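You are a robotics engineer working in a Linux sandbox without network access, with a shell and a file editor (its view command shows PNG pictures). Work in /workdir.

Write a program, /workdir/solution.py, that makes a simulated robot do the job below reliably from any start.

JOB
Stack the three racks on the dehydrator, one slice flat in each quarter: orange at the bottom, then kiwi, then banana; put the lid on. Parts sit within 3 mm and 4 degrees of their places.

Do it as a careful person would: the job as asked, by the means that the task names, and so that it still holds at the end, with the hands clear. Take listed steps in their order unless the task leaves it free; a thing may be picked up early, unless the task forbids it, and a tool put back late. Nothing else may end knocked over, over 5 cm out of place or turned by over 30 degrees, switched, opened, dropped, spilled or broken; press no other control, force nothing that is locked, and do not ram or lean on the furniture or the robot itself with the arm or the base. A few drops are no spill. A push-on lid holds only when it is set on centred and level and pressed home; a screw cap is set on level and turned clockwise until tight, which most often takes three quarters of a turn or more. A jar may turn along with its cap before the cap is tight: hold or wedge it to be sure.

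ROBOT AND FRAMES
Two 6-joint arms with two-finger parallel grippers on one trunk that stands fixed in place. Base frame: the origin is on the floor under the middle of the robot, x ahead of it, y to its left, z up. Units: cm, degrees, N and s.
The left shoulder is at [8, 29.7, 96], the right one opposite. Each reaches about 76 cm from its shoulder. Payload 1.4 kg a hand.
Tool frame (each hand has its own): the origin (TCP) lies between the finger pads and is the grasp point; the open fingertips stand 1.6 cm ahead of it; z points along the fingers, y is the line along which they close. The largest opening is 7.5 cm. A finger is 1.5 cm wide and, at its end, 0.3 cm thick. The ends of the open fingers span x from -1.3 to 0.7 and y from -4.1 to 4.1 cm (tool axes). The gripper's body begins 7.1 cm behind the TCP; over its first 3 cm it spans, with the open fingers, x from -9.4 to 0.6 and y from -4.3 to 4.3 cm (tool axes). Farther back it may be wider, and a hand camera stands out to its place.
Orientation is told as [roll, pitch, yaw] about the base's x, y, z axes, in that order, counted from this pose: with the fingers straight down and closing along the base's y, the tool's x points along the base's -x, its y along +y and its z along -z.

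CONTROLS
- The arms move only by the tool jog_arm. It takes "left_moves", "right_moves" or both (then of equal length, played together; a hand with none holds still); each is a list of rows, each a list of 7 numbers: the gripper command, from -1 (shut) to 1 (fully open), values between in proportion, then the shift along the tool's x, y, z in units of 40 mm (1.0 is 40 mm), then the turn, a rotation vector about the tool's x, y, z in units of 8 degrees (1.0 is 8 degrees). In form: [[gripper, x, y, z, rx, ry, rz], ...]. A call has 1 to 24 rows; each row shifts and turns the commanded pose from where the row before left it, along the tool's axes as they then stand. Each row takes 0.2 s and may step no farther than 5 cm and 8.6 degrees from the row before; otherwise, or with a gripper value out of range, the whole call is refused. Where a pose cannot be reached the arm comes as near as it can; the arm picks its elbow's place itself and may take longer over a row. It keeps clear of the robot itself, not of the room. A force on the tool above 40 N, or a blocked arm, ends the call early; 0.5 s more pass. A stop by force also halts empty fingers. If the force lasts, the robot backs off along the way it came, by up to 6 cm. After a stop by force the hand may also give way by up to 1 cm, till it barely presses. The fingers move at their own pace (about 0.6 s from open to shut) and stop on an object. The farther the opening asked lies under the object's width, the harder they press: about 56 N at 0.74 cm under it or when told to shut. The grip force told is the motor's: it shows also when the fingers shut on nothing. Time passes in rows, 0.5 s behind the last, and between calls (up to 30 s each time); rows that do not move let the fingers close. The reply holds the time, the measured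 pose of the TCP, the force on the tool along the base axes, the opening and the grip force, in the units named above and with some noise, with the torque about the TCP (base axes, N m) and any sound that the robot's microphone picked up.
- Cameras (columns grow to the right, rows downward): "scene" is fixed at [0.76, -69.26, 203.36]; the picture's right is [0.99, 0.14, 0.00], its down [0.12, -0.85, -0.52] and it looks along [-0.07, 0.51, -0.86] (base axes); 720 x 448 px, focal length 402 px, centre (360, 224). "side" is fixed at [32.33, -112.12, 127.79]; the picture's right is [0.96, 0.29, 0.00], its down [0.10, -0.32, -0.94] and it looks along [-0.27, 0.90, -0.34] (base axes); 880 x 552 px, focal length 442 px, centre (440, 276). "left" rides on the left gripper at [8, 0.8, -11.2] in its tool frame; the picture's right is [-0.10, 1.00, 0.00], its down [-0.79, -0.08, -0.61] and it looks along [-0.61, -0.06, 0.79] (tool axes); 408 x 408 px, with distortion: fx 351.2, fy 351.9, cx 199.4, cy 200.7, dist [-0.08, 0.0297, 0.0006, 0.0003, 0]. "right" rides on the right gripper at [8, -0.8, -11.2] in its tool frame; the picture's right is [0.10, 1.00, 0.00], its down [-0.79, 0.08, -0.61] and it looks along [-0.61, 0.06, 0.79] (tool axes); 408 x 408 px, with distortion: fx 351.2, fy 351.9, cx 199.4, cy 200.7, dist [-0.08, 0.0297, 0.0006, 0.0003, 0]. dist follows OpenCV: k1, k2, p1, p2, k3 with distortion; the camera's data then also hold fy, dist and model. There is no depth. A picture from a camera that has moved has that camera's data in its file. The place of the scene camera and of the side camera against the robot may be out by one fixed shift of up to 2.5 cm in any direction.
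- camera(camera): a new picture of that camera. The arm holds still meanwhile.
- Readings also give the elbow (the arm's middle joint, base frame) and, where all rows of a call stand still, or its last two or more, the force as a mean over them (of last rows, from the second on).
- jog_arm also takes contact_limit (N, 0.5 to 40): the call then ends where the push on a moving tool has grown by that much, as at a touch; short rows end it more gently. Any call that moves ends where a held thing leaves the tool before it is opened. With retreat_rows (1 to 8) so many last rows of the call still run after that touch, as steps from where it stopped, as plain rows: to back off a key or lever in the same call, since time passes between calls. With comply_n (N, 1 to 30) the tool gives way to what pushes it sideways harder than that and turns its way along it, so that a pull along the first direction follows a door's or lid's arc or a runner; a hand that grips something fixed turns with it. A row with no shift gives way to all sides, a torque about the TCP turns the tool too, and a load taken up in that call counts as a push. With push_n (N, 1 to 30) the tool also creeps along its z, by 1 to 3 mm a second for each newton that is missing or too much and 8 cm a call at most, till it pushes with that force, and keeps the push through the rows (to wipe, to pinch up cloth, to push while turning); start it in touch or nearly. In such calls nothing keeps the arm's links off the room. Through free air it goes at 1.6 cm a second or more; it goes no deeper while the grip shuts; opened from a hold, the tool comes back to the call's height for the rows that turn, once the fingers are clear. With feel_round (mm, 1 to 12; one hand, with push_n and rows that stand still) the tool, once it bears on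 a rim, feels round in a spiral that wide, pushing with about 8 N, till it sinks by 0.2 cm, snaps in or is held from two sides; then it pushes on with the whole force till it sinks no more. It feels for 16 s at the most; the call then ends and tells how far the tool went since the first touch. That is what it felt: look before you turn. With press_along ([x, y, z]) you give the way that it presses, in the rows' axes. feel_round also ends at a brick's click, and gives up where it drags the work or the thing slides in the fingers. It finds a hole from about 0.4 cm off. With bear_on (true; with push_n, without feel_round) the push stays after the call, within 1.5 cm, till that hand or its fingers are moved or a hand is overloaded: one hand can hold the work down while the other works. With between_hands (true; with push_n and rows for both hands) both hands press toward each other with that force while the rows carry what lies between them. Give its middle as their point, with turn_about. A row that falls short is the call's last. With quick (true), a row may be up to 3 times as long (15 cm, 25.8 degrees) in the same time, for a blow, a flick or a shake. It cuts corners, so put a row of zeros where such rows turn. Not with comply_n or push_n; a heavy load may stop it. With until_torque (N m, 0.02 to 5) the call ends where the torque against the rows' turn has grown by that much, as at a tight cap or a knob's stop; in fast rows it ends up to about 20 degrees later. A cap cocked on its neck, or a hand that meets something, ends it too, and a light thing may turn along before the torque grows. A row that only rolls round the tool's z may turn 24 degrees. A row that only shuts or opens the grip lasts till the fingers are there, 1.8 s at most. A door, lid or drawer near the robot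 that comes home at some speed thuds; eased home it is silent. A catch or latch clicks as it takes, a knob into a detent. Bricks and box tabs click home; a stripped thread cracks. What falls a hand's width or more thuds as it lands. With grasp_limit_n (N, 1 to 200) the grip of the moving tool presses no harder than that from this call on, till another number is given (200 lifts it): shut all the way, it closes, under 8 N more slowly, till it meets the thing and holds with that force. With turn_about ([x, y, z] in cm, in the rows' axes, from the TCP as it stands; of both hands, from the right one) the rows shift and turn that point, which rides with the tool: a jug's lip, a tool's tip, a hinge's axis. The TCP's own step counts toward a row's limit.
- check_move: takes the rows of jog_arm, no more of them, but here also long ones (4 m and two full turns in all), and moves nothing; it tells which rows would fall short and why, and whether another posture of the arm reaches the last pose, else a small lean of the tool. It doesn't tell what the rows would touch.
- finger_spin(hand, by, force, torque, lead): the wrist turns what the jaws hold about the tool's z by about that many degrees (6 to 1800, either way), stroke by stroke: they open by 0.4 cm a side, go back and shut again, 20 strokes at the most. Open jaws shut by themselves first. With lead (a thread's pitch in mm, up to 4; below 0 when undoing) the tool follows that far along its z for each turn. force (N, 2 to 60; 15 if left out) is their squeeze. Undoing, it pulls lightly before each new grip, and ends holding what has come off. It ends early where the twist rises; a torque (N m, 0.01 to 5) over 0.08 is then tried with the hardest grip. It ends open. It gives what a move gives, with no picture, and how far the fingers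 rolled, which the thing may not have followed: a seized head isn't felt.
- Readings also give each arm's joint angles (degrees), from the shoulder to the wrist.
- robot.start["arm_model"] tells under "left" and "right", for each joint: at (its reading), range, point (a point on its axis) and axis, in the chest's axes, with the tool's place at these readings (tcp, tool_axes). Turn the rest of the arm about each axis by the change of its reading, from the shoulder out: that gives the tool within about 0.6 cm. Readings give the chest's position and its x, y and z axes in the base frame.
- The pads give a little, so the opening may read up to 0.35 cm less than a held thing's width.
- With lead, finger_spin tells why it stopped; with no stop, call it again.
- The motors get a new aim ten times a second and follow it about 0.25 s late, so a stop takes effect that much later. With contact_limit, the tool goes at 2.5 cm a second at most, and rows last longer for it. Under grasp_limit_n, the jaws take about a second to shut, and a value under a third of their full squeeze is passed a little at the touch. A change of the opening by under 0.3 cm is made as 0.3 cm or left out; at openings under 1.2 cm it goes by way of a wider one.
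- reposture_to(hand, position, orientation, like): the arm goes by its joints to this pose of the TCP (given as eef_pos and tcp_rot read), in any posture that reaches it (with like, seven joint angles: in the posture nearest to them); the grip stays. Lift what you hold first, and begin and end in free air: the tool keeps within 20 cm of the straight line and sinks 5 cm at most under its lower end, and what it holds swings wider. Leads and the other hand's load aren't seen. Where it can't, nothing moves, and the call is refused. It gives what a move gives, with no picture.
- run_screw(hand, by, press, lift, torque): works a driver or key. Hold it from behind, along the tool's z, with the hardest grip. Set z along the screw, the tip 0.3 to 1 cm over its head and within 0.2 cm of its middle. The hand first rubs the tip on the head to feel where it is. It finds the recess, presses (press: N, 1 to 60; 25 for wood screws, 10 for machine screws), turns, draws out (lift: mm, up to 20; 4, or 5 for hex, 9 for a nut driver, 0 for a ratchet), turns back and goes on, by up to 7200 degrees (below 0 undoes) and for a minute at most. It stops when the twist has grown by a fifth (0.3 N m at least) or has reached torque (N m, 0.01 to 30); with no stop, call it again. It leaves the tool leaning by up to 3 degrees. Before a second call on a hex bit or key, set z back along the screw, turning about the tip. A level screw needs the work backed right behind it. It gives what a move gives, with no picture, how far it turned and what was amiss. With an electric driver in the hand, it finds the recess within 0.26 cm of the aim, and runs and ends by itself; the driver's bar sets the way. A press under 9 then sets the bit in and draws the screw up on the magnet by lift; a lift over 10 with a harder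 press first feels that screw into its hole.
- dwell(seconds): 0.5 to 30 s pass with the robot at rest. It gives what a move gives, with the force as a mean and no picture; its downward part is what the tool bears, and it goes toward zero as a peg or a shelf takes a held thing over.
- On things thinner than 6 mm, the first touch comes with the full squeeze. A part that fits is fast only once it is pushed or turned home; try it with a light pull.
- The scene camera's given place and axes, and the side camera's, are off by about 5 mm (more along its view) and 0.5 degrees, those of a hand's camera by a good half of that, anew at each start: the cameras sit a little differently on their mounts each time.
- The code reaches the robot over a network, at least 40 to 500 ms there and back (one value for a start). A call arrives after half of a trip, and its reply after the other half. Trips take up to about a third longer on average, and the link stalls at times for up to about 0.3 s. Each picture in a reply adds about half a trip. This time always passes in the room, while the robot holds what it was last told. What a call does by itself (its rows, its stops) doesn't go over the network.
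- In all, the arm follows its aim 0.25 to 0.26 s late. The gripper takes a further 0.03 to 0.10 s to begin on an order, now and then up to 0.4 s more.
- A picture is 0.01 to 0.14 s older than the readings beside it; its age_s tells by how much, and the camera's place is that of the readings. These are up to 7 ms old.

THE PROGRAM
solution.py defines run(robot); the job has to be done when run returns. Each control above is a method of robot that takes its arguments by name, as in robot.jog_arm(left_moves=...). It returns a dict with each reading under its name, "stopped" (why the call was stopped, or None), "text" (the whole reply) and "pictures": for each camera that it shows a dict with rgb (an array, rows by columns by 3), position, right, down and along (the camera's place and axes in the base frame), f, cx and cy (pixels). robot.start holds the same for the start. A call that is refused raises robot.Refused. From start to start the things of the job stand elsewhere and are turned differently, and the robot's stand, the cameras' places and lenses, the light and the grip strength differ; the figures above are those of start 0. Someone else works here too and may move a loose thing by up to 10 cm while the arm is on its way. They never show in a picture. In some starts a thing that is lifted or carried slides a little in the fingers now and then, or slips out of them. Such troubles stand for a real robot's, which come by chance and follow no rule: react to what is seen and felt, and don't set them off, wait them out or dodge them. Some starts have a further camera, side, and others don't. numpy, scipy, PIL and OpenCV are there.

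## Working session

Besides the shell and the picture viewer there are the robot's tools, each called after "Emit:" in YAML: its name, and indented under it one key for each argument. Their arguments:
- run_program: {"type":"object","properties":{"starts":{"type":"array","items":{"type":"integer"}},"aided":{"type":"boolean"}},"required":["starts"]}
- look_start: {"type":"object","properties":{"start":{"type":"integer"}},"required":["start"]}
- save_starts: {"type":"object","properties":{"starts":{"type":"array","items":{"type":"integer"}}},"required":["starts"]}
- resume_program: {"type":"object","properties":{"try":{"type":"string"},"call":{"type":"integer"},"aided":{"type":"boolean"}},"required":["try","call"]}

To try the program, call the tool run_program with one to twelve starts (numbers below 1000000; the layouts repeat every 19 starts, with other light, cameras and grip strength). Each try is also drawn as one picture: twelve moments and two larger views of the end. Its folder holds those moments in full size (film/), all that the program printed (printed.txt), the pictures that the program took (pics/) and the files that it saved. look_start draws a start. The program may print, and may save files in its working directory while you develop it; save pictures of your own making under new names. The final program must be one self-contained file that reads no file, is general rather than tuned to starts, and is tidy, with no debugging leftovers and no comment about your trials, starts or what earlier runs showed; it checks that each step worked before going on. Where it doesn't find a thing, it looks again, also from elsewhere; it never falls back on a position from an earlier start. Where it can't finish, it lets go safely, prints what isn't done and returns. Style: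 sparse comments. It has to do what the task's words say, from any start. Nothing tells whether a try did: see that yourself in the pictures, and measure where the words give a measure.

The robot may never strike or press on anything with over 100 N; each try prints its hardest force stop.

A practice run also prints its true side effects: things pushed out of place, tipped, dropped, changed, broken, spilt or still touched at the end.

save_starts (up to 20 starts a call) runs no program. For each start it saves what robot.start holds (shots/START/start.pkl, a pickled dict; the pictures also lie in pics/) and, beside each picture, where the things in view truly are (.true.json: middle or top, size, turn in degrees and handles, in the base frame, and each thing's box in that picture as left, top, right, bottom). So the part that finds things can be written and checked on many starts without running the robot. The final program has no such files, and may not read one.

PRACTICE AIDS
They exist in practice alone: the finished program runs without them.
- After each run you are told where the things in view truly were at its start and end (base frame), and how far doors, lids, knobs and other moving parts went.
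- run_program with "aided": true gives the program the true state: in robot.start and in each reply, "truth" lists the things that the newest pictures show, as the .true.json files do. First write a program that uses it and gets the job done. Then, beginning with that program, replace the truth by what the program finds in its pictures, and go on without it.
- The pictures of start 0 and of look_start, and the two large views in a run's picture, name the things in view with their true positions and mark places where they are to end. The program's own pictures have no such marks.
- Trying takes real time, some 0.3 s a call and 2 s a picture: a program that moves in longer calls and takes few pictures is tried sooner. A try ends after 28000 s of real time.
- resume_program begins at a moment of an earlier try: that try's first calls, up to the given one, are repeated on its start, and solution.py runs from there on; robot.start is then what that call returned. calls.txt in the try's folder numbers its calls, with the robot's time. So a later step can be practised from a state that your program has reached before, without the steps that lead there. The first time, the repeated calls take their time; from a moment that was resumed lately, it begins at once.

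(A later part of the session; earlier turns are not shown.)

```bash
cd /workdir && ls && wc -l src/*.py 2>/dev/null; cat mk.sh build.sh
```

```text
__pycache__
a1.py
a10.py
a11.py
a12.py
a13.py
a14.py
a2.py
a3.py
a4.py
a5.py
a6.py
a7.py
a8.py
a9.py
b1.py
b10.py
b11.py
b12.py
b13.py
b14.py
b15.py
b16.py
b17.py
b2.py
b3.py
b4.py
b5.py
b6.py
b7.py
b8.py
b9.py
build.sh
c1.py
c2.py
c3.py
c4.py
cal14.pkl
mk.sh
off.py
pics
runs
shots
solution.py
src
src_bak1
start0
tools.py
v
   229 src/arm.py
    96 src/dbg.py
    26 src/exp1.py
    46 src/exp2.py
    54 src/exp3.py
    11 src/exp4.py
    47 src/exp_common.py
    95 src/find.py
   349 src/job.py
    74 src/job0.py
   153 src/kin.py
    42 src/models.py
   246 src/parts.py
   113 src/plan.py
   120 src/room.py
   177 src/see.py
   284 src/table.py
  2162 total
#!/bin/bash
cd /workdir; ./build.sh kin see models parts find arm room table plan job dbg "$@"
#!/bin/bash
cd /workdir/src; cat $(for n in "$@"; do echo $n.py; done) > ../solution.py; python -m py_compile ../solution.py && wc -l ../solution.py
```

```bash
cd /workdir && cat src/kin.py src/see.py src/models.py
```

```text
import collections
import copy
import functools
import itertools
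import math

import cv2
import numpy as np
from scipy import ndimage, optimize
from scipy.spatial.transform import Rotation

UP = np.array([0.0, 0.0, 1.0])
FINGERS_DOWN = np.diag([-1.0, 1.0, -1.0])


# ---------------------------------------------------------------- geometry

def rot(vector):
    return cv2.Rodrigues(np.asarray(vector, float).reshape(3, 1))[0]


def rotvec(matrix):
    return Rotation.from_matrix(matrix).as_rotvec()


def turn(degrees):
    return rot(UP * math.radians(degrees))


def pose(rotation=None, position=(0, 0, 0)):
    out = np.eye(4)
    if rotation is not None:
        out[:3, :3] = rotation
    out[:3, 3] = position
    return out


def inv(frame):
    return pose(frame[:3, :3].T, -frame[:3, :3].T @ frame[:3, 3])


def apply(frame, points):
    return np.asarray(points, float) @ frame[:3, :3].T + frame[:3, 3]


def shifted(frame, by):
    return pose(frame[:3, :3], frame[:3, 3] + np.asarray(by, float))


def wrap(angle, period=360.0):
    return (angle + period / 2) % period - period / 2


def heading(vector):
    return math.degrees(math.atan2(vector[1], vector[0]))


def apart(a, b):
    return math.hypot(a[0] - b[0], a[1] - b[1])


def tilt(frame):
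    return math.degrees(math.acos(min(frame[2, 2], 1.0)))


def levelled(frame):
    return pose(turn(heading(frame[:3, 0])), frame[:3, 3])


def tool_pose(position, yaw, lean):
    """Fingers leaning from straight down toward the heading `yaw`, closing level."""
    return pose(turn(yaw) @ rot([0, -math.radians(lean), 0]) @ FINGERS_DOWN, position)


def between(a, b, share):
    spin = rotvec(a[:3, :3].T @ b[:3, :3])
    return pose(a[:3, :3] @ rot(spin * share), a[:3, 3] + share * (b[:3, 3] - a[:3, 3]))


def distance(a, b):
    """Centimetres and degrees between two poses."""
    angle = np.linalg.norm(rotvec(a[:3, :3].T @ b[:3, :3]))
    return float(np.linalg.norm(a[:3, 3] - b[:3, 3])), math.degrees(angle)


class Kinematics:
    """Closed-form model of one arm: a swivel, three parallel joints and a two-axis wrist."""

    JOINTS = [0, 1, 3, 4, 5, 6]

    def __init__(self, model, chest):
        def column(name):
            return np.array([model[name][j] for j in self.JOINTS], float)

        self.at, self.range = column("at"), column("range")
        self.points = apply(chest, column("point"))
        axes = column("axis") @ chest[:3, :3].T
        self.axes = axes / np.linalg.norm(axes, axis=1, keepdims=True)
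        tool = Rotation.from_matrix(np.array(model["tool_axes"]).T).as_matrix()
        self.home = chest @ pose(tool, model["tcp"])
        self.foot = self.points[0]
        self.wrist = apply(inv(self.home), self._wrist_centre())
        self.shoulder_out = np.linalg.norm((self.points[1] - self.foot)[:2])
        self.upper, self.fore = np.linalg.norm(np.diff(self.points[1:4], axis=0), axis=1)
        self.link = np.linalg.norm(self._wrist_centre() - self.points[3])
        self.signs = np.sign([self.axes[0][2], 1, 1, 1, 1, 1])
        self.zero = self._angles(self.home)[0]
        for j in range(1, 6):
            nudged = self._angles(self.forward(self.at + np.eye(6)[j]))[0]
            self.signs[j] = np.sign(wrap(nudged[j] - self.zero[j]))

    def _wrist_centre(self):
        return self.points[4] + self.axes[4] * ((self.points[5] - self.points[4]) @ self.axes[4])

    def frames(self, joints):
        out, frame = [], np.eye(4)
        for point, axis, angle in zip(self.points, self.axes, np.radians(joints - self.at)):
            spin = rot(axis * angle)
            frame = frame @ pose(spin, point - spin @ point)
            out.append(frame)
        return out

    def forward(self, joints):
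        return self.frames(joints)[-1] @ self.home

    def _angles(self, tool):
        centre = apply(tool, self.wrist)
        swivel = heading(centre - self.foot)
        local = turn(-swivel) @ tool[:3, :3]
        along = local[:, 2]
        side = math.asin(np.clip(along[1], -1, 1))
        pitch = math.atan2(along[0], -along[2])
        radial = np.array([math.cos(pitch), 0, math.sin(pitch)])
        roll = math.atan2(radial @ local[:, 1], -radial @ local[:, 0])
        out = np.linalg.norm((centre - self.foot)[:2]) - self.shoulder_out - self.link * math.sin(pitch)
        up = centre[2] - self.points[1][2] + self.link * math.cos(pitch)
        span = math.hypot(out, up)
        cosine = (span ** 2 - self.upper ** 2 - self.fore ** 2) / (2 * self.upper * self.fore)
        bend = math.acos(np.clip(cosine, -1, 1))
        lift = math.atan2(up, out) + math.atan2(self.fore * math.sin(bend), self.upper + self.fore * math.cos(bend))
        angles = [swivel, *np.degrees([lift, bend, pitch - lift + bend, side, roll])]
        return np.array(angles), self.upper + self.fore - span

    def inverse(self, tool):
        """Joint readings for a pose, and the centimetres of reach left over."""
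        angles, slack = self._angles(tool)
        return self.at + self.signs * wrap(angles - self.zero), slack

    def margin(self, tool):
        """How far a pose lies inside the workspace, in centimetres or fifths of degrees."""
        joints, slack = self.inverse(tool)
        room = np.minimum(joints - self.range[:, 0], self.range[:, 1] - joints).min()
        return min(slack, room / 5)


# ---------------------------------------------------------------- pictures

EDGE, LINE, BORDER = 0, 1, 2


class View:
    """A picture with its lens, the camera's pose in the room and the pixels that show the room."""

    def __init__(self, picture, frame, cast=1):
        self.rgb = np.asarray(picture["rgb"], np.float32) / cast
        self.gray = self.rgb.mean(axis=2)
        self.focal = np.array([picture["f"], picture.get("fy", picture["f"])], float)
        self.centre = np.array([picture["cx"], picture["cy"]], float)
        self.dist = np.array(picture.get("dist", np.zeros(5)), float)
        self.frame = frame
        self.free = np.zeros(self.gray.shape, np.uint8)
        self.free[2:-2, 2:-2] = 1

    def pixels(self, points):
        """Pixels of points given in the camera's axes."""
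        flat = np.clip(points[..., :2] / np.maximum(points[..., 2:], 0.1), -3, 3)
        x, y = flat[..., 0], flat[..., 1]
        k1, k2, p1, p2, k3 = self.dist
        r2 = x * x + y * y
        gain = 1 + r2 * (k1 + r2 * (k2 + r2 * k3))
        bent = np.stack([x * gain + 2 * p1 * x * y + p2 * (r2 + 2 * x * x),
                         y * gain + p1 * (r2 + 2 * y * y) + 2 * p2 * x * y], axis=-1)
        return bent * self.focal + self.centre

    def sample(self, image, pixels):
        grid = pixels.reshape(len(pixels), -1, 2).astype(np.float32)
        mode = cv2.INTER_NEAREST if image.dtype == np.uint8 else cv2.INTER_LINEAR
        out = cv2.remap(image, grid[..., 0], grid[..., 1], mode)
        return out.reshape(pixels.shape[:-1] + image.shape[2:])

    def shows(self, points):
        return bool(self.sample(self.free, self.pixels(apply(inv(self.frame), points))[None]).all())

    def colours(self, points):
        """The colours of those points of the room that are in view."""
        spots = self.pixels(apply(inv(self.frame), points))[None]
        return self.sample(self.rgb, spots)[self.sample(self.free, spots) > 0]

    def hide(self, points, margin=3):
        """Masks the convex hull of points given in the camera's axes."""
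        hull = cv2.convexHull(np.round(self.pixels(points)).astype(np.int32))
        self.free = self.free.copy()
        cv2.fillConvexPoly(self.free, hull, 0)
        cv2.polylines(self.free, [hull], True, 0, 2 * margin + 1)

    def hide_slice(self, fruit, frame):
        rims = [circle(fruit.radius + 0.15, z) for z in (0, -fruit.origin)]
        self.hide(apply(inv(self.frame) @ frame, np.vstack(rims)))


def marks(points, across, kind=EDGE, width=0.0, along=None):
    """Rows of point, direction across (to the brighter side), direction along, kind and width."""
    points = np.atleast_2d(points)
    across = np.broadcast_to(across, points.shape)
    along = np.cross(UP, across) if along is None else np.broadcast_to(along, points.shape)
    return np.column_stack([points, across, along, np.full(len(points), kind), np.full(len(points), width)])


def fourfold(rows):
    spins = [turn(90 * k).T for k in range(4)]
    return np.vstack([np.column_stack([rows[:, :3] @ s, rows[:, 3:6] @ s, rows[:, 6:9] @ s, rows[:, 9:]])
                      for s in spins])


def square_marks(half, z, outward, kind=EDGE, span=None, count=14):
    span = half - 0.5 if span is None else span
    points = [[half, y, z] for y in np.linspace(-span, span, count)]
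    return fourfold(marks(points, [outward, 0.0, 0.0], kind))


def circle(radius, z, count=24):
    angles = np.arange(count) * 2 * math.pi / count
    return np.column_stack([radius * np.cos(angles), radius * np.sin(angles), np.full(count, z)])


def trace(view, local, rows, reach, limit=None):
    """Searches across each mark. Gives the normals, the pixels found, their contrast and what was in view."""
    points = rows[:, :3]
    here = view.pixels(apply(local, points))
    along = view.pixels(apply(local, points + 0.1 * rows[:, 6:9])) - here
    along /= np.linalg.norm(along, axis=1, keepdims=True) + 1e-9
    normal = along[:, ::-1] * [1, -1]
    scale = 10 * np.sum(normal * (view.pixels(apply(local, points + 0.1 * rows[:, 3:6])) - here), axis=1)
    normal *= np.where(scale < 0, -1, 1)[:, None]
    scale = np.abs(scale)
    kind = rows[:, 9]
    gap = np.where(kind == LINE, np.maximum(rows[:, 10] * scale, 1.5), 1.0)
    steps = np.arange(-reach - 0.5, reach + 0.6, 0.5)
    offsets = steps[None, :, None] + gap[:, None, None] * np.array([-1, 0, 1])
    spots = here[:, None, None] + offsets[..., None] * normal[:, None, None]
    shown = view.sample(view.free, spots).all(axis=2)
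    before, middle, after = np.moveaxis(sum(view.sample(view.rgb, spots + t * along[:, None, None])
                                            for t in (-0.8, 0, 0.8)) / 3, 2, 0)
    step = (after - before).mean(axis=2)
    dip = (after + before - 2 * middle).mean(axis=2) / 2
    change = np.sqrt(((after - before) ** 2).mean(axis=2))
    level = (after + before).mean(axis=(1, 2)) / 2 + 15
    answer = np.choose(kind.astype(int)[:, None], [step, dip, change]) / level[:, None]
    peaks = np.zeros_like(shown)
    peaks[:, 1:-1] = (answer[:, 1:-1] >= answer[:, :-2]) & (answer[:, 1:-1] > answer[:, 2:])
    if limit is not None:
        peaks &= np.abs(steps) <= np.maximum(limit * scale, 1)[:, None]
    merit = np.where(peaks & shown, answer * np.exp(-0.4 * (steps / reach) ** 2), 0)
    best = np.clip(merit.argmax(axis=1), 1, len(steps) - 2)
    left, top, right = (answer[np.arange(len(rows)), best + k] for k in (-1, 0, 1))
    offset = steps[best] + 0.25 * np.clip((right - left) / np.maximum(2 * top - left - right, 1e-6), -1, 1)
    contrast = np.where(merit.max(axis=1) > 0, top, 0)
    visible = shown[:, len(steps) // 2] & ((kind != LINE) | (rows[:, 10] * scale > 0.9))
    return normal, here + offset[:, None] * normal, contrast * visible, visible


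def nudge(frame, twist):
    return frame @ pose(rot(twist[3:]), twist[:3])


def twist_between(a, b):
    step = inv(a) @ b
    return np.concatenate([step[:3, 3], rotvec(step[:3, :3])])


class Fit:
    """The pose of a thing in a camera's axes, refined on the marks of its model."""

    def __init__(self, view, local, slack_cm=2.0, slack_deg=4.0):
        self.view, self.local, self.guess = view, local, local
        self.prior = np.diag(np.concatenate([np.full(3, slack_cm), np.radians(slack_deg) * np.ones(3)]) ** -2.0)
        self.info = np.zeros((6, 6))
        self.share, self.count = 0.0, 0

    @property
    def eye(self):
        return inv(self.local)[:3, 3]

    @property
    def frame(self):
        return self.view.frame @ self.local

    def turned(self, degrees):
        """The same fit, told for the part turned about its upright."""
        spin = np.kron(np.eye(2), turn(degrees))
        self.local, self.info = self.local @ pose(turn(degrees)), spin.T @ self.info @ spin
        return self

    def turned_toward(self, yaw, period):
        spin = yaw - heading(self.frame[:3, 0])
        return self.turned(spin - wrap(spin, period))

    def refine(self, rows, reach, limit=None, faint=0.06):
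        if not len(rows):
            self.share, self.count = 0.0, 0
            return self
        normal, found, contrast, visible = trace(self.view, self.local, rows, reach, limit)
        keep = contrast > faint
        points, normal, found = rows[keep, :3], normal[keep], found[keep]
        trust = np.minimum(contrast[keep] / (2.5 * faint), 1.0)

        def misfit(local):
            return np.sum(normal * (self.view.pixels(apply(local, points)) - found), axis=1)

        for spread in np.geomspace(max(reach / 2, 0.6), max(reach / 6, 0.5), 5):
            error = misfit(self.local)
            slope = np.column_stack([(misfit(nudge(self.local, d)) - error) / 1e-4 for d in np.eye(6) * 1e-4])
            weight = trust / (1 + (error / spread) ** 2) ** 2
            weight *= min(1.0, 60 / max(weight.sum(), 1)) / spread ** 2
            self.info = slope.T @ (slope * weight[:, None])
            pull = slope.T @ (weight * error) + self.prior @ twist_between(self.guess, self.local)
            self.local = nudge(self.local, -np.linalg.solve(self.info + self.prior, pull))
        self.count = int(np.sum(np.abs(misfit(self.local)) < 0.9))
        self.share = self.count / max(int(visible.sum()), 1)
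        return self


# ---------------------------------------------------------------- the hand as its camera sees it

FINGER_BACK = np.array([[0.65, 0, 1.6], [-0.42, 0, 1.6], [-3.8, 0, -3.26]])
FINGER_FRONT = np.array([[0.65, 0.3, 1.6], [0.65, 0.74, -0.95], [0.65, 2.1, -4.1]])


def finger(points, gap, side):
    return (np.asarray(points, float) + [0, gap / 2, 0]) * [1, side, 1]


def finger_marks(gap):
    rows = []
    for side in (-1, 1):
        for outline, outward in ((FINGER_BACK, -side), (FINGER_FRONT, side)):
            corners = finger(outline, gap, side)
            for a, b in zip(corners, corners[1:]):
                rows.append(marks(np.linspace(a, b, 10)[1:-1], [0.0, outward, 0.0], EDGE, along=b - a))
        rows.append(marks(finger([[0.65, y, 1.6] for y in (0.1, 0.15, 0.2)], gap, side), UP, EDGE, along=[0, 1, 0]))
    return np.vstack(rows)


def hide_hand(view, mount, gap, margin=3):
    to_camera = inv(mount)
    for side in (-1, 1):
        tip = [*FINGER_BACK, *FINGER_FRONT[:2]]
        root = [FINGER_BACK[2], [-6, 0, -6.3], *FINGER_FRONT[1:], [0.65, 3.1, -6.3]]
        for part in (tip, root):
            view.hide(apply(to_camera, finger(part, gap, side)), margin)
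    view.hide(apply(to_camera, [[0.65, y, z] for y in (-8, 0, 8) for z in (-6.0, -9.0)]), margin)


def find_mount(pictures, mount, gap):
    """The camera's true place on the hand, from the outline of the fingers."""
    brightest = np.max([picture["rgb"] for picture in pictures], axis=0)
    view = View({**pictures[0], "rgb": brightest}, mount)
    view.rgb = np.minimum(view.rgb, 1.1 * np.percentile(view.gray[:140], 50))
    fit = Fit(view, inv(mount), 0.6, 0.3)
    for reach in (32, 20, 10, 5, 2.5):
        fit.refine(finger_marks(gap), reach)
    return inv(fit.local), fit.share
```

```bash
cd /workdir && cat src/parts.py src/find.py
```

```text
# ---------------------------------------------------------------- the parts and how each is measured

HALF = 9.0


def block(half_x, half_y, top, x=0.0, y=0.0, radius=0.0, floor=False):
    """An upright solid with a rounded rectangle for its outline. The fingertips may come close to a floor."""
    return [x, y, half_x, half_y, radius, top, floor]


def fence(half_x, half_y, thickness, top):
    t = thickness / 2
    return [solid for s in (-1, 1) for solid in (block(t, half_y, top, x=s * (half_x - t)),
                                                  block(half_x, t, top, y=s * (half_y - t)))]


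def hue(rgb):
    logs = np.log(rgb + 0.01)
    return logs[..., :2] - logs[..., 1:]


def tone(rgb):
    rgb = np.maximum(rgb, 0)
    return np.concatenate([hue(rgb), 0.5 * np.log(rgb[..., 1:2] + 0.01)], axis=-1)


def in_sight(points, eye, walls=None, post=None):
    """Which floor points neither a square wall (half, height) nor a central post (radius, height) hides."""
    flat = points[:, :2]
    run = (eye[:2] - flat) / max(eye[2], 0.1)
    seen = np.ones(len(points), bool)
    if walls:
        seen &= np.abs(flat + run * walls[1]).max(axis=1) < walls[0]
    if post:
        for height in np.linspace(0, post[1], 9):
            seen &= np.linalg.norm(flat + run * height, axis=1) > post[0]
    return seen


class Base:
    """Its origin is the middle of the dark plate."""

    name, origin, top, period, pattern = "dehydrator", 7.33, 1.17, 90, 8.8
    solids = [block(HALF, HALF, 0, floor=True), *fence(HALF, HALF, 0.4, top)]

    @staticmethod
    def shade(x, y):
        return np.where(np.maximum(abs(x), abs(y)) < 7.5, 0.3, 1.0)

    @staticmethod
    def marks(eye, rings):
        rows = [square_marks(7.5, 0, 1)]
        for k in range(8 if rings else 0):
            rows.append(marks(circle(1.4 + 0.762 * k, 0, 8 + 3 * k), circle(1, 0, 8 + 3 * k), LINE, 0.37))
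        rows = np.vstack(rows)
        return rows[in_sight(rows, eye, walls=(8.55, 1.17))]

    @classmethod
    def measure(cls, view, guess):
        fit = Fit(view, inv(view.frame) @ guess, 3, 6)
        for reach in (40, 25, 12, 5, 2.5):
            fit.refine(cls.marks(fit.eye, False), reach, faint=0.3)
        if fit.share < 0.75 or fit.count < 20:
            return None
        for reach in (2, 1.5):
            fit.refine(cls.marks(fit.eye, True), reach, limit=0.3)
        return fit if fit.count > 60 else None

    @staticmethod
    def cast(fit):
        """The colour of white in this picture, judged by the slate-grey plate."""
        plate = np.vstack([circle(radius, 0, 30) for radius in np.arange(0.5, 7, 0.15)])
        colour = fit.view.colours(apply(fit.frame, plate)).mean(axis=0) / [0.975, 1, 1.067]
        return (colour / colour[1]).astype(np.float32)


class Rack:
    """Its origin is the middle of the top of the floor."""

    name, origin, top, period, pattern = "rack", 0.4, 3.6, 90, 6.8
    post, pitch = (1.3, 2.65), 0.7
    width, hold, squeeze, spare = 2.6, 0.6, 30, 2.9
    quarters = np.array([[x, y, 0] for x in (-4.38, 4.38) for y in (-4.38, 4.38)])
    lattice = np.array([[x + 0.5, y + 0.5, 0] for x in range(-11, 11) for y in range(-11, 11)]) * pitch
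    solids = [block(HALF, HALF, 0, floor=True), *fence(HALF, HALF, 0.4, top), *fence(HALF, HALF, 0.9, 0.6),
              block(HALF, 0.13, 0.4), block(0.13, HALF, 0.4), block(0, 0, post[1], radius=post[0])]

    @staticmethod
    def shade(x, y):
        return np.where((np.hypot(x, y) < 1.5) | (np.minimum(abs(x), abs(y)) < 0.25), 0.6, 1.0)

    @classmethod
    def holes(cls, eye):
        points = cls.lattice
        seen = in_sight(points, eye, walls=(7.8, 0.7), post=(1.6, 3.0))
        run = (eye[:2] - points[:, :2]) / max(eye[2], 0.1)
        for height in (0, 0.25, 0.5):
            seen &= np.abs(points[:, :2] + run * height).min(axis=1) > 0.33
        return points[seen]

    @staticmethod
    def marks(holes):
        return np.vstack([marks(holes, across, LINE, 0.33) for across in np.eye(3)[:2]])

    @classmethod
    def lock(cls, view, local):
        """Moves a pose on to the lattice of holes where that shows best; its origin then lies in that patch."""
        steps = np.arange(-56, 57) * cls.pitch / 4
        grid = np.stack(np.broadcast_arrays(steps[:, None], steps, 0.0), axis=-1)
        spots = view.pixels(apply(local, grid))
        logs, shown = np.log(view.sample(view.gray, spots) + 10), view.sample(view.free, spots).astype(np.float32)

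        def smooth(image, spread):
            return cv2.GaussianBlur(image.astype(np.float32), (0, 0), spread, borderType=cv2.BORDER_CONSTANT)

        grain = np.clip(logs - smooth(logs * shown, 2) / (smooth(shown, 2) + 1e-3), -0.3, 0.3) * shown
        best = -1, local
        for yaw in range(-9, 10, 3):
            angles = np.moveaxis(grid @ turn(yaw), -1, 0)[:2] * 2 * math.pi / cls.pitch
            waves = np.array([smooth(grain * np.cos(a), 7) + 1j * smooth(grain * np.sin(a), 7) for a in angles])
            strength = abs(waves).min(axis=0)
            i, j = np.unravel_index(strength.argmax(), strength.shape)
            if strength[i, j] > best[0]:
                crossing = np.angle(waves[:, i, j]) + 2 * math.pi * np.round(angles[:, i, j] / (2 * math.pi))
                best = strength[i, j], local @ pose(turn(yaw)) @ pose(None, [*crossing * cls.pitch / (2 * math.pi), 0])
        return best

    @classmethod
    def centred(cls, view, local):
        """Shifts a pose by whole holes to where the ribs, the hub and the frame show best."""
        shifts = np.array([[x, y, 0] for x in range(-11, 12) for y in range(-11, 12)]) * cls.pitch

        def contrast(dark, beside):
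            spots = view.pixels(apply(local, shifts[:, None, None] + np.stack([dark, *beside])))
            shown, gray = view.sample(view.free, spots).all(axis=1), view.sample(view.gray, spots)
            return (np.clip((gray[:, 1:].mean(axis=1) - gray[:, 0]) / (gray.mean(axis=1) + 10), -0.3, 0.3) * shown).sum(axis=1)

        ribs = fourfold(marks([[k * cls.pitch, 0, 0.2] for k in range(3, 12)], [0.0, 1.0, 0.0]))
        score = contrast(ribs[:, :3], [ribs[:, :3] * [1, 1, 0] + side * cls.pitch * ribs[:, 3:6] for side in (-1, 1)])
        ring = circle(1, 0, 36)
        ring[:, 2] = np.where(ring @ inv(local)[:3, 3] < 0, cls.post[1], 0)
        score += contrast(ring, [ring * [radius, radius, 1] for radius in (1.45, 1.6, 1.75, 1.9)])
        edge = square_marks(8.1, 0.6, 1, span=7, count=41)
        score += contrast(edge[:, :3] - edge[:, 3:6] / 4, [edge[:, :3] + edge[:, 3:6] / 4]) / 4
        return score.max(), local @ pose(None, shifts[score.argmax()])

    @classmethod
    def measure(cls, view, guess):
        strength, local = cls.lock(view, inv(view.frame) @ guess)
        if strength < 0.008:
            return None
        fit = Fit(view, local, 1, 4)
        for radius in (1.8, 2.6, 3.6, 5, 7):
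            fit.refine(cls.marks(cls.lattice[np.linalg.norm(cls.lattice, axis=1) < radius]), 5, limit=0.3)
        likeness, local = cls.centred(view, fit.local)
        fit = Fit(view, local, 1, 4)
        for reach in (4, 3, 2):
            fit.refine(cls.marks(cls.holes(fit.eye)), reach, limit=0.3)
        fit.lead = strength, likeness
        return fit if likeness > 8 and fit.share > 0.6 and fit.count > 60 else None


class Lid:
    """Its origin is the middle of the top of the plate."""

    name, origin, top, period, pattern = "lid", 1.45, 0.0, 30, 7.5
    post, inner, outer = (1.46, 2.4), 3.18, 6.65
    width, hold, squeeze, spare = 2.92, 0.4, 30, 2.6
    solids = [block(HALF, HALF, 0, floor=True), block(0, 0, post[1], radius=post[0])]

    @classmethod
    def shade(cls, x, y):
        out = np.hypot(x, y)
        aside = out * np.radians(abs(wrap(np.degrees(np.arctan2(y, x)), 30)))
        return np.select([out < 1.5, (out > cls.inner) & (out < cls.outer) & (aside < 0.16)], [0.7, 0.5], 1.0)

    @classmethod
    def marks(cls, eye):
        rows = []
        for out in circle(1, 0, 12):
            rows.append(marks(np.outer(np.linspace(cls.inner + 0.4, cls.outer - 0.4, 6), out), np.cross(UP, out), LINE, 0.3))
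            rows += [marks(out * cls.inner, -out, EDGE), marks(out * cls.outer, out, EDGE)]
        rows = np.vstack(rows)
        return rows[in_sight(rows, eye, post=(1.9, 2.6))]

    @classmethod
    def measure(cls, view, guess):
        fit = Fit(view, inv(view.frame) @ guess, 1.5, 4)
        for reach in (14, 8, 5, 3, 2):
            fit.refine(cls.marks(fit.eye), reach, limit=0.9, faint=0.08)
        if fit.share < 0.7 or fit.count < 30:
            return None

        def outline(degrees):
            bands = np.array([square_marks(half, 0, 1, span=8, count=33)[:, :3] for half in (8.5, 10.2)])
            spots = view.pixels(apply(fit.local @ pose(turn(degrees)), bands))
            inside, outside = tone(view.sample(view.rgb, spots) / 255)
            steps = (outside - inside)[view.sample(view.free, spots).all(axis=0)]
            return np.linalg.norm(steps.sum(axis=0)) / (len(steps) + 10)

        fit.lead = [outline(d) for d in (0, 30, -30)]
        return fit.turned(max((0, 30, -30), key=outline))


class Tray:
    """Its origin lies on the table under its middle."""

    name, floor = "tray", 0.5

    def __init__(self, half_x, half_y):
        self.half = np.array([half_x, half_y])
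        self.solids = [block(half_x, half_y, self.floor, floor=True), *fence(half_x, half_y, 0.9, 1.1)]

    @staticmethod
    def colour(rgb):
        red, green = np.moveaxis(hue(rgb), -1, 0)
        return (red < -0.09) & (green < -0.05)


class Fruit:
    """A kind of slice. Its origin is the middle of the upper face."""

    squeeze, spare = 3.5, 1.1

    def __init__(self, name, radius, thickness, face, tint, hue, leeway):
        self.name, self.radius, self.origin, self.face = name, radius, thickness, face
        self.width, self.hold = 2 * radius, 0.3 - thickness
        self.tint, self.hue, self.leeway = np.array(tint, np.float32), np.array(hue), np.array(leeway)
        self.solids = [block(0, 0, 0, radius=radius)]

    def measure(self, view, guess, tilt=0.5, rise=0.4):
        tinted = copy.copy(view)
        tinted.rgb = np.maximum(view.rgb @ self.tint, 0)[..., None].repeat(3, axis=2)
        fit = Fit(tinted, inv(view.frame) @ guess, [1, 1, rise], tilt)
        rows = marks(circle(self.face, 0, 40), -circle(1, 0, 40))
        for reach, limit in ((14, 0.7), (7, 0.35), (3, 0.2), (2, 0.15)):
            fit.refine(rows, reach, limit=limit, faint=0.04)
        return fit if fit.share > 0.7 and fit.count >= 14 else None


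ORANGE = Fruit("orange", 2.75, 1.1, 2.63, (0, 1, 0), (0.35, 0.56), (0.10, 0.22))
KIWI = Fruit("kiwi", 2.3, 1.1, 2.19, (-0.6, 1.6, -0.8), (-0.22, 0.85), (0.13, 0.42))
BANANA = Fruit("banana", 1.65, 1.3, 1.62, (0, 1.4, -0.6), (0.04, 0.19), (0.09, 0.15))
FRUITS = (ORANGE, KIWI, BANANA)


# ---------------------------------------------------------------- searching a picture

CELL = 0.25


def blur(image, spread_cm):
    return cv2.GaussianBlur(image, (0, 0), spread_cm / CELL, borderType=cv2.BORDER_CONSTANT)


def correlate(image, kernel):
    return cv2.filter2D(image, -1, kernel.astype(np.float32), borderType=cv2.BORDER_CONSTANT)


def detail(gray, known):
    """Log brightness without the finest grain and the slow shading."""
    logs = np.log(gray + 0.03) * known
    fine, broad = (blur(logs, spread) / (blur(known, spread) + 1e-3) for spread in (0.28, 1.5))
    return ((fine - broad) * known).astype(np.float32)


class Overhead:
    """A picture redrawn from above, on the level square round a point."""

    def __init__(self, view, centre, half):
        count = 2 * round(half / CELL)
        self.corner = np.asarray(centre, float) - np.array([1, 1, 0]) * (count - 1) * CELL / 2
        steps = (np.arange(2 * count) - 0.5) * CELL / 2
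        points = self.corner + np.stack(np.broadcast_arrays(steps[:, None], steps, 0.0), axis=-1)
        pixels = view.pixels(apply(inv(view.frame), points))
        rays = view.frame[:3, 3] - points
        shown = view.sample(view.free, pixels) * (rays[..., 2] > 0.2 * np.linalg.norm(rays, axis=-1))

        def halve(image):
            return cv2.resize(image.astype(np.float32), (count, count), interpolation=cv2.INTER_AREA)

        self.rgb = halve(view.sample(view.rgb, pixels)) / 255
        self.known = (halve(shown) > 0.9).astype(np.float32)

    def peaks(self, score, least, apart):
        tops = (score > least) & (score == ndimage.maximum_filter(score, 2 * round(apart / CELL) + 1))
        cells = sorted(map(tuple, np.argwhere(tops)), key=lambda cell: -score[cell])
        return [(cell, self.corner + np.array([*cell, 0]) * CELL) for cell in cells]


@functools.lru_cache(maxsize=None)
def templates(kind):
    steps = np.arange(-48, 49) * CELL
    fine = (steps[:, None] + np.array([-1, 0, 1]) * CELL / 3).ravel()
    grid = np.stack(np.broadcast_arrays(fine[:, None], fine, 0.0), axis=-1)
    yaws, shapes, areas = np.arange(0, kind.period, kind.period / 18 if kind.period > 30 else 2.5), [], []
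    for yaw in yaws:
        x, y, _ = np.moveaxis(grid @ turn(yaw), -1, 0)
        gray, area = (cv2.resize(image.astype(np.float32), (97, 97), interpolation=cv2.INTER_AREA)
                      for image in (kind.shade(x, y), np.maximum(abs(x), abs(y)) < kind.pattern))
        shapes.append(detail(gray, area))
        areas.append(area)
    return yaws, shapes, np.mean(areas, axis=0), np.mean(np.square(shapes), axis=0)


def spot(kind, view, centre, half, least=0.3):
    """Rough poses of the parts of one kind within `half` of a point at their height, the likeliest first."""
    above = Overhead(view, centre, half + HALF)
    yaws, shapes, area, power = templates(kind)
    image = detail(above.rgb.mean(axis=2), above.known)
    matches = np.array([correlate(image, shape) for shape in shapes])
    shown = correlate(above.known, power) / power.sum()
    energy = correlate(image ** 2 + 4e-4 * above.known, area)
    score = matches.max(axis=0) / np.sqrt(np.maximum(energy * power.sum(), 1e-3)) * (shown > 0.4)
    return [(score[cell], pose(turn(yaws[matches[:, cell[0], cell[1]].argmax()]), point))
            for cell, point in above.peaks(score, least, 6) if np.abs(point - centre).max() <= half]


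def spot_slices(fruit, view, centre, half):
    """Rough middles of discs of a fruit's size and colour that stand out all round, the likeliest first."""
    above = Overhead(view, centre, half + 4)
    steps = np.arange(-16, 17) * CELL
    out, bearing = np.hypot(steps[:, None], steps), np.degrees(np.arctan2(steps, steps[:, None]))

    def mean(mask):
        share = correlate(above.known, mask / mask.sum())
        return correlate(above.rgb * above.known[..., None], mask / mask.sum()) / (share[..., None] + 1e-4), share

    inside, shown = mean(out < 0.9 * fruit.radius)
    face, steps_out = tone(inside), []
    for sector in range(0, 360, 45):
        wedge = abs(wrap(bearing - sector)) < 22.5
        (near, _), (far, share) = (mean(wedge & (abs(out - fruit.radius - by) < 0.3)) for by in (-0.5, 0.4))
        step = np.linalg.norm(tone(far) - face, axis=-1) - np.linalg.norm(tone(near) - face, axis=-1)
        steps_out.append(np.where(share > 0.5, 0.5 * np.tanh(2 * step), 0.02))
    off = np.linalg.norm((face[..., :2] - fruit.hue) / fruit.leeway, axis=-1)
    score = np.sort(steps_out, axis=0)[1:6].mean(axis=0) * np.clip(1.5 - off, 0, 1) * (shown > 0.7)
    return [(score[cell], pose(None, point)) for cell, point in above.peaks(score, 0.08, fruit.radius)
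            if np.abs(point - centre).max() <= half]
```

```bash
cd /workdir && cat src/arm.py src/room.py
```

```text
# ---------------------------------------------------------------- the arms

class Trouble(Exception):
    """A step did not work out."""


def reading(reply, hand):
    spin = Rotation.from_euler("xyz", reply[f"{hand}_tcp_rot"], degrees=True).as_matrix()
    return pose(spin @ FINGERS_DOWN, reply[f"{hand}_eef_pos"])


def camera_frame(picture):
    axes = np.array([picture["right"], picture["down"], picture["along"]]).T
    return pose(Rotation.from_matrix(axes).as_matrix(), picture["position"])


class Arm:
    """Moves one hand in true poses; `errors` holds what its readings are out by (joints, foot, tool)."""

    OPEN = 7.5
    SPREAD = np.concatenate([np.radians([1.5, 1.5, 1.5, 3, 3, 3]), [0.7] * 3, np.radians([0.7] * 3),
                             [0.4] * 3, np.radians([1.5] * 3)])

    def __init__(self, robot, hand):
        start = robot.start
        self.robot, self.hand, self.reply = robot, hand, start
        self.kin = Kinematics(start["arm_model"][hand], pose(np.array(start["chest axes"]).T, start["chest position"]))
        self.errors = np.zeros(18)
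        self.aim = self.read
        self.lag = np.zeros(6)
        self.opening = self.OPEN
        self.cast = np.ones(3, np.float32)
        self.held = None
        self.mount = inv(self.read) @ camera_frame(start["pictures"][hand])

    @property
    def read(self):
        return reading(self.reply, self.hand)

    @property
    def gap(self):
        return self.reply[f"{self.hand}_finger_gap"]

    @property
    def tool(self):
        return self.locate(self.read)[0]

    @property
    def load(self):
        return apply(self.held[1], shell(self.held[0].kind)) if self.held else np.zeros((0, 3))

    def locate(self, read):
        """The true pose for a reading, and the frames of the links."""
        joints = self.kin.inverse(read)[0]
        foot = pose(None, self.kin.foot)
        root = nudge(foot, self.errors[6:12]) @ inv(foot)
        links = [root @ frame for frame in self.kin.frames(joints + np.degrees(self.errors[:6]))]
        tool = links[-1] @ inv(self.kin.frames(joints)[-1]) @ read
        return nudge(tool, self.errors[12:]), links

    def sway(self, read, frame):
        """The true pose for a reading, and how each error moves a frame that rides on the hand."""
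        tool, links = self.locate(read)
        frame = tool @ frame

        def about(centre, axis):
            return [*np.cross(axis, frame[:3, 3] - centre), *axis]

        columns = [about(apply(link, point), link[:3, :3] @ axis)
                   for link, point, axis in zip(links, self.kin.points, self.kin.axes)]
        for centre, axes in ((self.kin.foot, np.eye(3)), (tool[:3, 3], tool[:3, :3].T)):
            columns += [[*axis, 0, 0, 0] for axis in axes] + [about(centre, axis) for axis in axes]
        return frame, np.kron(np.eye(2), frame[:3, :3].T) @ np.array(columns).T

    def reading_for(self, tool, rounds=3):
        read = tool
        for _ in range(rounds):
            read = read @ inv(self.locate(read)[0]) @ tool
        return read

    def margin(self, tool):
        return self.kin.margin(self.reading_for(tool, 1))

    def send(self, aims, **options):
        """Commands a list of poses, one to a row. Gives the reason if the robot stopped early."""
        for first in range(0, len(aims), 24):
            path = [self.aim, *aims[first:first + 24]]
            steps = [twist_between(a, b) for a, b in zip(path, path[1:])]
            rows = [[2 * self.opening / self.OPEN - 1, *(step[:3] / 4).tolist(), *(np.degrees(step[3:]) / 8).tolist()]
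                    for step in steps]
            self.reply = self.robot.jog_arm(**{f"{self.hand}_moves": rows}, **options)
            self.aim = path[-1]
            if self.reply["stopped"]:
                passed = [between(a, b, share) for a, b in zip(path, path[1:]) for share in np.linspace(0, 1, 21)]
                self.aim = min(passed, key=lambda aim: np.dot(distance(aim, self.read), (1, 0.1)))
                return self.reply["stopped"]
        return None

    def move(self, *goals, step=3.0, rest=0, **options):
        """Goes along straight lines through true poses."""
        aims, last = [], self.aim
        for goal in goals:
            aim = nudge(self.reading_for(goal), self.lag)
            far, angle = distance(last, aim)
            count = max(1, math.ceil(far / step), math.ceil(angle / min(2.4 * step, 7)))
            aims += [between(last, aim, (k + 1) / count) for k in range(count)]
            last = aim
        return self.send(aims + [last] * rest, **options)

    def settle(self, goal, within=0.13, tries=5):
        """Takes up what friction and sag leave between the command and the reading."""
        for attempt in range(tries):
            miss = twist_between(self.tool, goal)
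            if max(np.linalg.norm(miss[:3]), 10 * np.linalg.norm(miss[3:])) < within * (1 + attempt / 6):
                break
            self.lag = np.clip(self.lag + 0.7 * miss, -np.repeat([1.5, 0.06], 3), np.repeat([1.5, 0.06], 3))
            if self.move(goal, rest=1):
                raise Trouble(f"the {self.hand} arm was stopped")

    def grip(self, opening, force=None):
        self.opening = opening
        self.send([self.aim] * 3, **({"grasp_limit_n": force} if force else {}))
        return self.gap

    def shoot(self):
        return self.robot.camera(camera=self.hand)["pictures"][self.hand], self.read, self.gap

    def view(self, picture, read, gap):
        view = View(picture, self.locate(read)[0] @ self.mount, self.cast)
        view.arm, view.read = self, read
        hide_hand(view, self.mount, gap)
        return view

    def look(self):
        return self.view(*self.shoot())


# ---------------------------------------------------------------- calibration from what the hands see

class Place:
    """Where a part rests, level, until it is moved. `height` is that of its origin over the table."""

    def __init__(self, kind, frame, height=None):
        self.kind, self.height, self.sighting = kind, height or getattr(kind, "origin", 0.0), None
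        self.put(frame)

    def put(self, frame):
        self.frame = levelled(frame)

    @property
    def centre(self):
        return self.frame[:3, 3]

    @property
    def yaw(self):
        return heading(self.frame[:3, 0])

    @property
    def seen(self):
        """Its pose, tilt included, by the latest picture."""
        if self.sighting is None:
            return self.frame
        arm, read, local = self.sighting
        return arm.locate(read)[0] @ arm.mount @ local


class Calibration:
    """Fits the errors of both arms, the table's height and the parts' places to all sightings."""

    PLAY = math.radians(0.12)

    def __init__(self, arms, table):
        self.arms, self.table = arms, table
        self.sightings, self.places, self.doubt = [], [], None

    def compare(self, place, arm, read, local, blur):
        """What a sighting misses its place by, how that depends on the unknowns, and its noise."""
        frame, sway = arm.sway(read, arm.mount @ local)
        own = 18 * len(self.arms)
        slope = np.zeros((6, own + 1 + 3 * len(self.places)))
        slope[:, 18 * self.arms.index(arm):][:, :18] = sway
        slope[2, own] = -1
        slope[[0, 1, 5], own + 1 + 3 * self.places.index(place) + np.arange(3)] = -1
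        return twist_between(place.frame, frame), slope, blur + self.PLAY ** 2 * sway[:, :6] @ sway[:, :6].T

    def add(self, place, fit):
        sighting = (place, fit.view.arm, fit.view.read, fit.local, np.linalg.inv(fit.info + fit.prior))
        if place in self.places:
            miss, slope, noise = self.compare(*sighting)
            level = np.ix_([0, 1, 5], [0, 1, 5])
            doubt = (slope @ self.doubt @ slope.T + noise)[level] + np.diag([0.05, 0.05, 0.003]) ** 2
            if miss[[0, 1, 5]] @ np.linalg.solve(doubt, miss[[0, 1, 5]]) > 25:
                note("moved", place.kind.name, miss)
                self.release(place)
        if place not in self.places:
            place.put(fit.frame)
            self.places.append(place)
        self.sightings.append(sighting)
        self.solve()

    def release(self, place):
        """Keeps the sightings of a part that leaves its place."""
        if place in self.places:
            former = self.places[self.places.index(place)] = Place(place.kind, place.frame, place.height)
            self.sightings = [(former if seen is place else seen, *rest) for seen, *rest in self.sightings]

    def solve(self):
        own = 18 * len(self.arms)
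        stiffness = np.concatenate([Arm.SPREAD] * len(self.arms) + [np.full(1 + 3 * len(self.places), 20.0)]) ** -2.0
        for leniency in (400, 25, 25):
            normal, pull = np.diag(stiffness), np.zeros(len(stiffness))
            pull[:own] = stiffness[:own] * np.concatenate([arm.errors for arm in self.arms])
            for place in self.places:
                place.frame[2, 3] = self.table + place.height
            for sighting in self.sightings:
                miss, slope, noise = self.compare(*sighting)
                weight = np.linalg.inv(noise)
                weight /= 1 + miss @ weight @ miss / leniency
                normal += slope.T @ weight @ slope
                pull += slope.T @ weight @ miss
            self.doubt = np.linalg.inv(normal)
            step = -self.doubt @ pull
            for arm, change in zip(self.arms, step[:own].reshape(-1, 18)):
                arm.errors = arm.errors + change
            self.table += step[own]
            for place, (x, y, yaw) in zip(self.places, step[own + 1:].reshape(-1, 3)):
                place.frame = nudge(place.frame, np.array([x, y, step[own], 0, 0, yaw]))


# ---------------------------------------------------------------- keeping clear of things

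PAD = np.array([0.1, 0.0, 1.25])
FINGER_SECTIONS = np.array([[1.6, -0.42, 0.3], [-0.95, -2.2, 0.74], [-4.1, -4.8, 2.1], [-6.15, -9.4, 2.4]])
HAND = np.array([[8.7, 0, -12.1, 1.9], *[[x, 0, -12.1, 0.8] for x in (0, 1.5, 3, 4.5, 6)],
                 *[[x, y, -7.7, 1.6] for x in (-1, -4.4, -7.8) for y in np.linspace(-3.8, 3.8, 5)],
                 *[[-4.4, 0, z, 3.8] for z in (-11, -14)], [-4.4, 0, -16.6, 5.0]])


def fingers(gap):
    depths = np.array([1.6, 1.2, 0.8, 0.3, -0.3, -0.95, -1.6, -2.2, -2.8, -3.4, -4.1, -4.8, -5.5, -6.15])
    back, thick = (np.interp(-depths, -FINGER_SECTIONS[:, 0], FINGER_SECTIONS[:, k]) for k in (1, 2))
    return np.vstack([np.column_stack([x + 0 * depths, side * (gap / 2 + y + 0 * depths), depths])
                      for x in (0.65, back) for y in (0, thick) for side in (-1, 1)])


def grasp_pose(point, yaw, lean):
    """The pads round an upright line, with the lowest corner of the fingers level with a point on it."""
    tool = tool_pose((0, 0, 0), yaw, lean)
    lowest = apply(tool, FINGER_BACK[:2])[:, 2].min()
    return shifted(tool, point - np.array([*apply(tool, PAD)[:2], lowest]))


def backed(tool, by):
    return tool @ pose(None, [0, 0, -by])


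def shell(kind):
    """Points on the underside of a part, in its own axes."""
    if isinstance(kind, Fruit):
        return circle(kind.radius, -kind.origin, 12)
    steps = np.linspace(-HALF, HALF, 9)
    return np.array([[x, y, -kind.origin] for x in steps for y in steps])


class Room:
    """Everything that stands on the table, as upright solids."""

    def __init__(self, places, table):
        self.table = table
        rows = [[*apply(place.frame, [x, y, top]), *place.frame[:2, 0], half_x, half_y, radius, floor]
                for place in places for x, y, half_x, half_y, radius, top, floor in place.kind.solids]
        self.solids = np.array([[0, 0, table, 1, 0, 500, 500, 0, True], *rows], float)

    def distances(self, points):
        x, y, top, cos, sin, half_x, half_y, radius, _ = self.solids.T
        dx, dy = points[:, :1] - x, points[:, 1:2] - y
        u, v = abs(dx * cos + dy * sin) - half_x, abs(dy * cos - dx * sin) - half_y
        aside = np.hypot(np.maximum(u, 0), np.maximum(v, 0)) + np.minimum(np.maximum(u, v), 0) - radius
        above = points[:, 2:] - top
        return np.hypot(np.maximum(aside, 0), np.maximum(above, 0)) + np.minimum(np.maximum(aside, above), 0)

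    def hides(self, eye, point):
        """Whether something tall stands between a camera and a point."""
        distances = self.distances(np.linspace(point + 0.5 * UP, eye, 40))
        return bool((distances[:, self.solids[:, 2] > point[2] + 1.5] < 0.3).any())

    def clearance(self, arm, tool, gap=None, load=None):
        """The least distance from a hand, its forearm and its load to anything."""
        near = np.vstack([fingers(arm.gap if gap is None else gap), arm.load if load is None else load])
        links = arm.kin.frames(arm.kin.inverse(tool)[0])
        forearm = np.linspace(apply(links[2], arm.kin.points[3]), apply(links[2], arm.kin.points[2]), 6)
        balls = np.vstack([apply(tool, HAND[:, :3]), forearm])
        radii = np.concatenate([HAND[:, 3], np.full(6, 5.0)])
        return min((self.distances(apply(tool, near)) + self.solids[:, -1]).min(),
                   (self.distances(balls).min(axis=1) - radii).min())

    def route(self, arm, goal):
        """Poses that lead up, round the shoulder and down to a goal, no higher than need be."""
        start, foot = arm.tool, arm.kin.foot * [1, 1, 0]
        floor = [min(2.0, self.clearance(arm, end) - 0.2) for end in (start, goal)]
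        reach = min(0.3, arm.margin(start) - 0.2, arm.margin(goal) - 0.2)

        def drawn_in(tool):
            for _ in range(25):
                if arm.margin(tool) >= reach:
                    break
                tool = shifted(tool, turn(heading(tool[:3, 3] - foot)) @ [-0.7, 0, 0])
            return tool

        def line(a, b):
            count = math.ceil(distance(a, b)[0] / 2)
            return [between(a, b, (k + 1) / count) for k in range(count)]

        def arc(a, b):
            swivels = [heading(end[:3, 3] - foot) for end in (a, b)]
            a, b = (pose(turn(-swivel)) @ shifted(end, -foot) for end, swivel in zip((a, b), swivels))
            sweep = wrap(swivels[1] - swivels[0])
            far, angle = distance(a, b)
            count = math.ceil(max(math.hypot(far, math.radians(sweep) * max(a[0, 3], b[0, 3])) / 2.8, (angle + abs(sweep)) / 6.5, 1))
            return [drawn_in(pose(turn(swivels[0] + sweep * share), foot) @ between(a, b, share))
                    for share in np.arange(1, count + 1) / count]

        for height in self.table + np.arange(0, 40, 2.0):
            if 0 < height - self.table and height <= min(start[2, 3], goal[2, 3]):
                continue
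            tops = [drawn_in(shifted(end, UP * max(height - end[2, 3], 0))) for end in (start, goal)]
            legs = line(start, tops[0]), arc(*tops), line(tops[1], goal)
            needs = floor[0], 2.0, floor[1]
            if all(self.clearance(arm, tool) >= min(need, max(floor) + 1.5) and arm.margin(tool) >= reach - 0.3
                   for leg, need in zip(legs, needs) for tool in leg):
                return [tool for leg in legs for tool in leg]
        raise Trouble(f"the {arm.hand} arm has no free way")

    def viewpoints(self, arm, point, away, row=16.0, turned=0.0, slant=0.0):
        """Free poses from which the hand's camera has a point that far off, the steepest first."""
        ray = apply(arm.mount, away * np.array([0, -math.sin(math.radians(row)), math.cos(math.radians(row))]))
        radial, found = heading(point - arm.kin.foot), []
        for lean in range(-15, 50, 5):
            for yaw in (0, -15, 15, -30, 30):
                for stretch in (1.0, 0.85, 1.2, 1.45):
                    tool = tool_pose((0, 0, 0), radial + turned + yaw, lean)
                    eye = arm.mount[:3, 3]
                    cost = abs(lean - slant) + 0.4 * abs(yaw) + 60 * abs(stretch - 1)
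                    found.append((cost, shifted(tool, point - apply(tool, eye + stretch * (ray - eye)))))
        for _, tool in sorted(found, key=lambda entry: entry[0]):
            if arm.margin(tool) > 1 and self.clearance(arm, tool) > 2.5:
                yield tool
```

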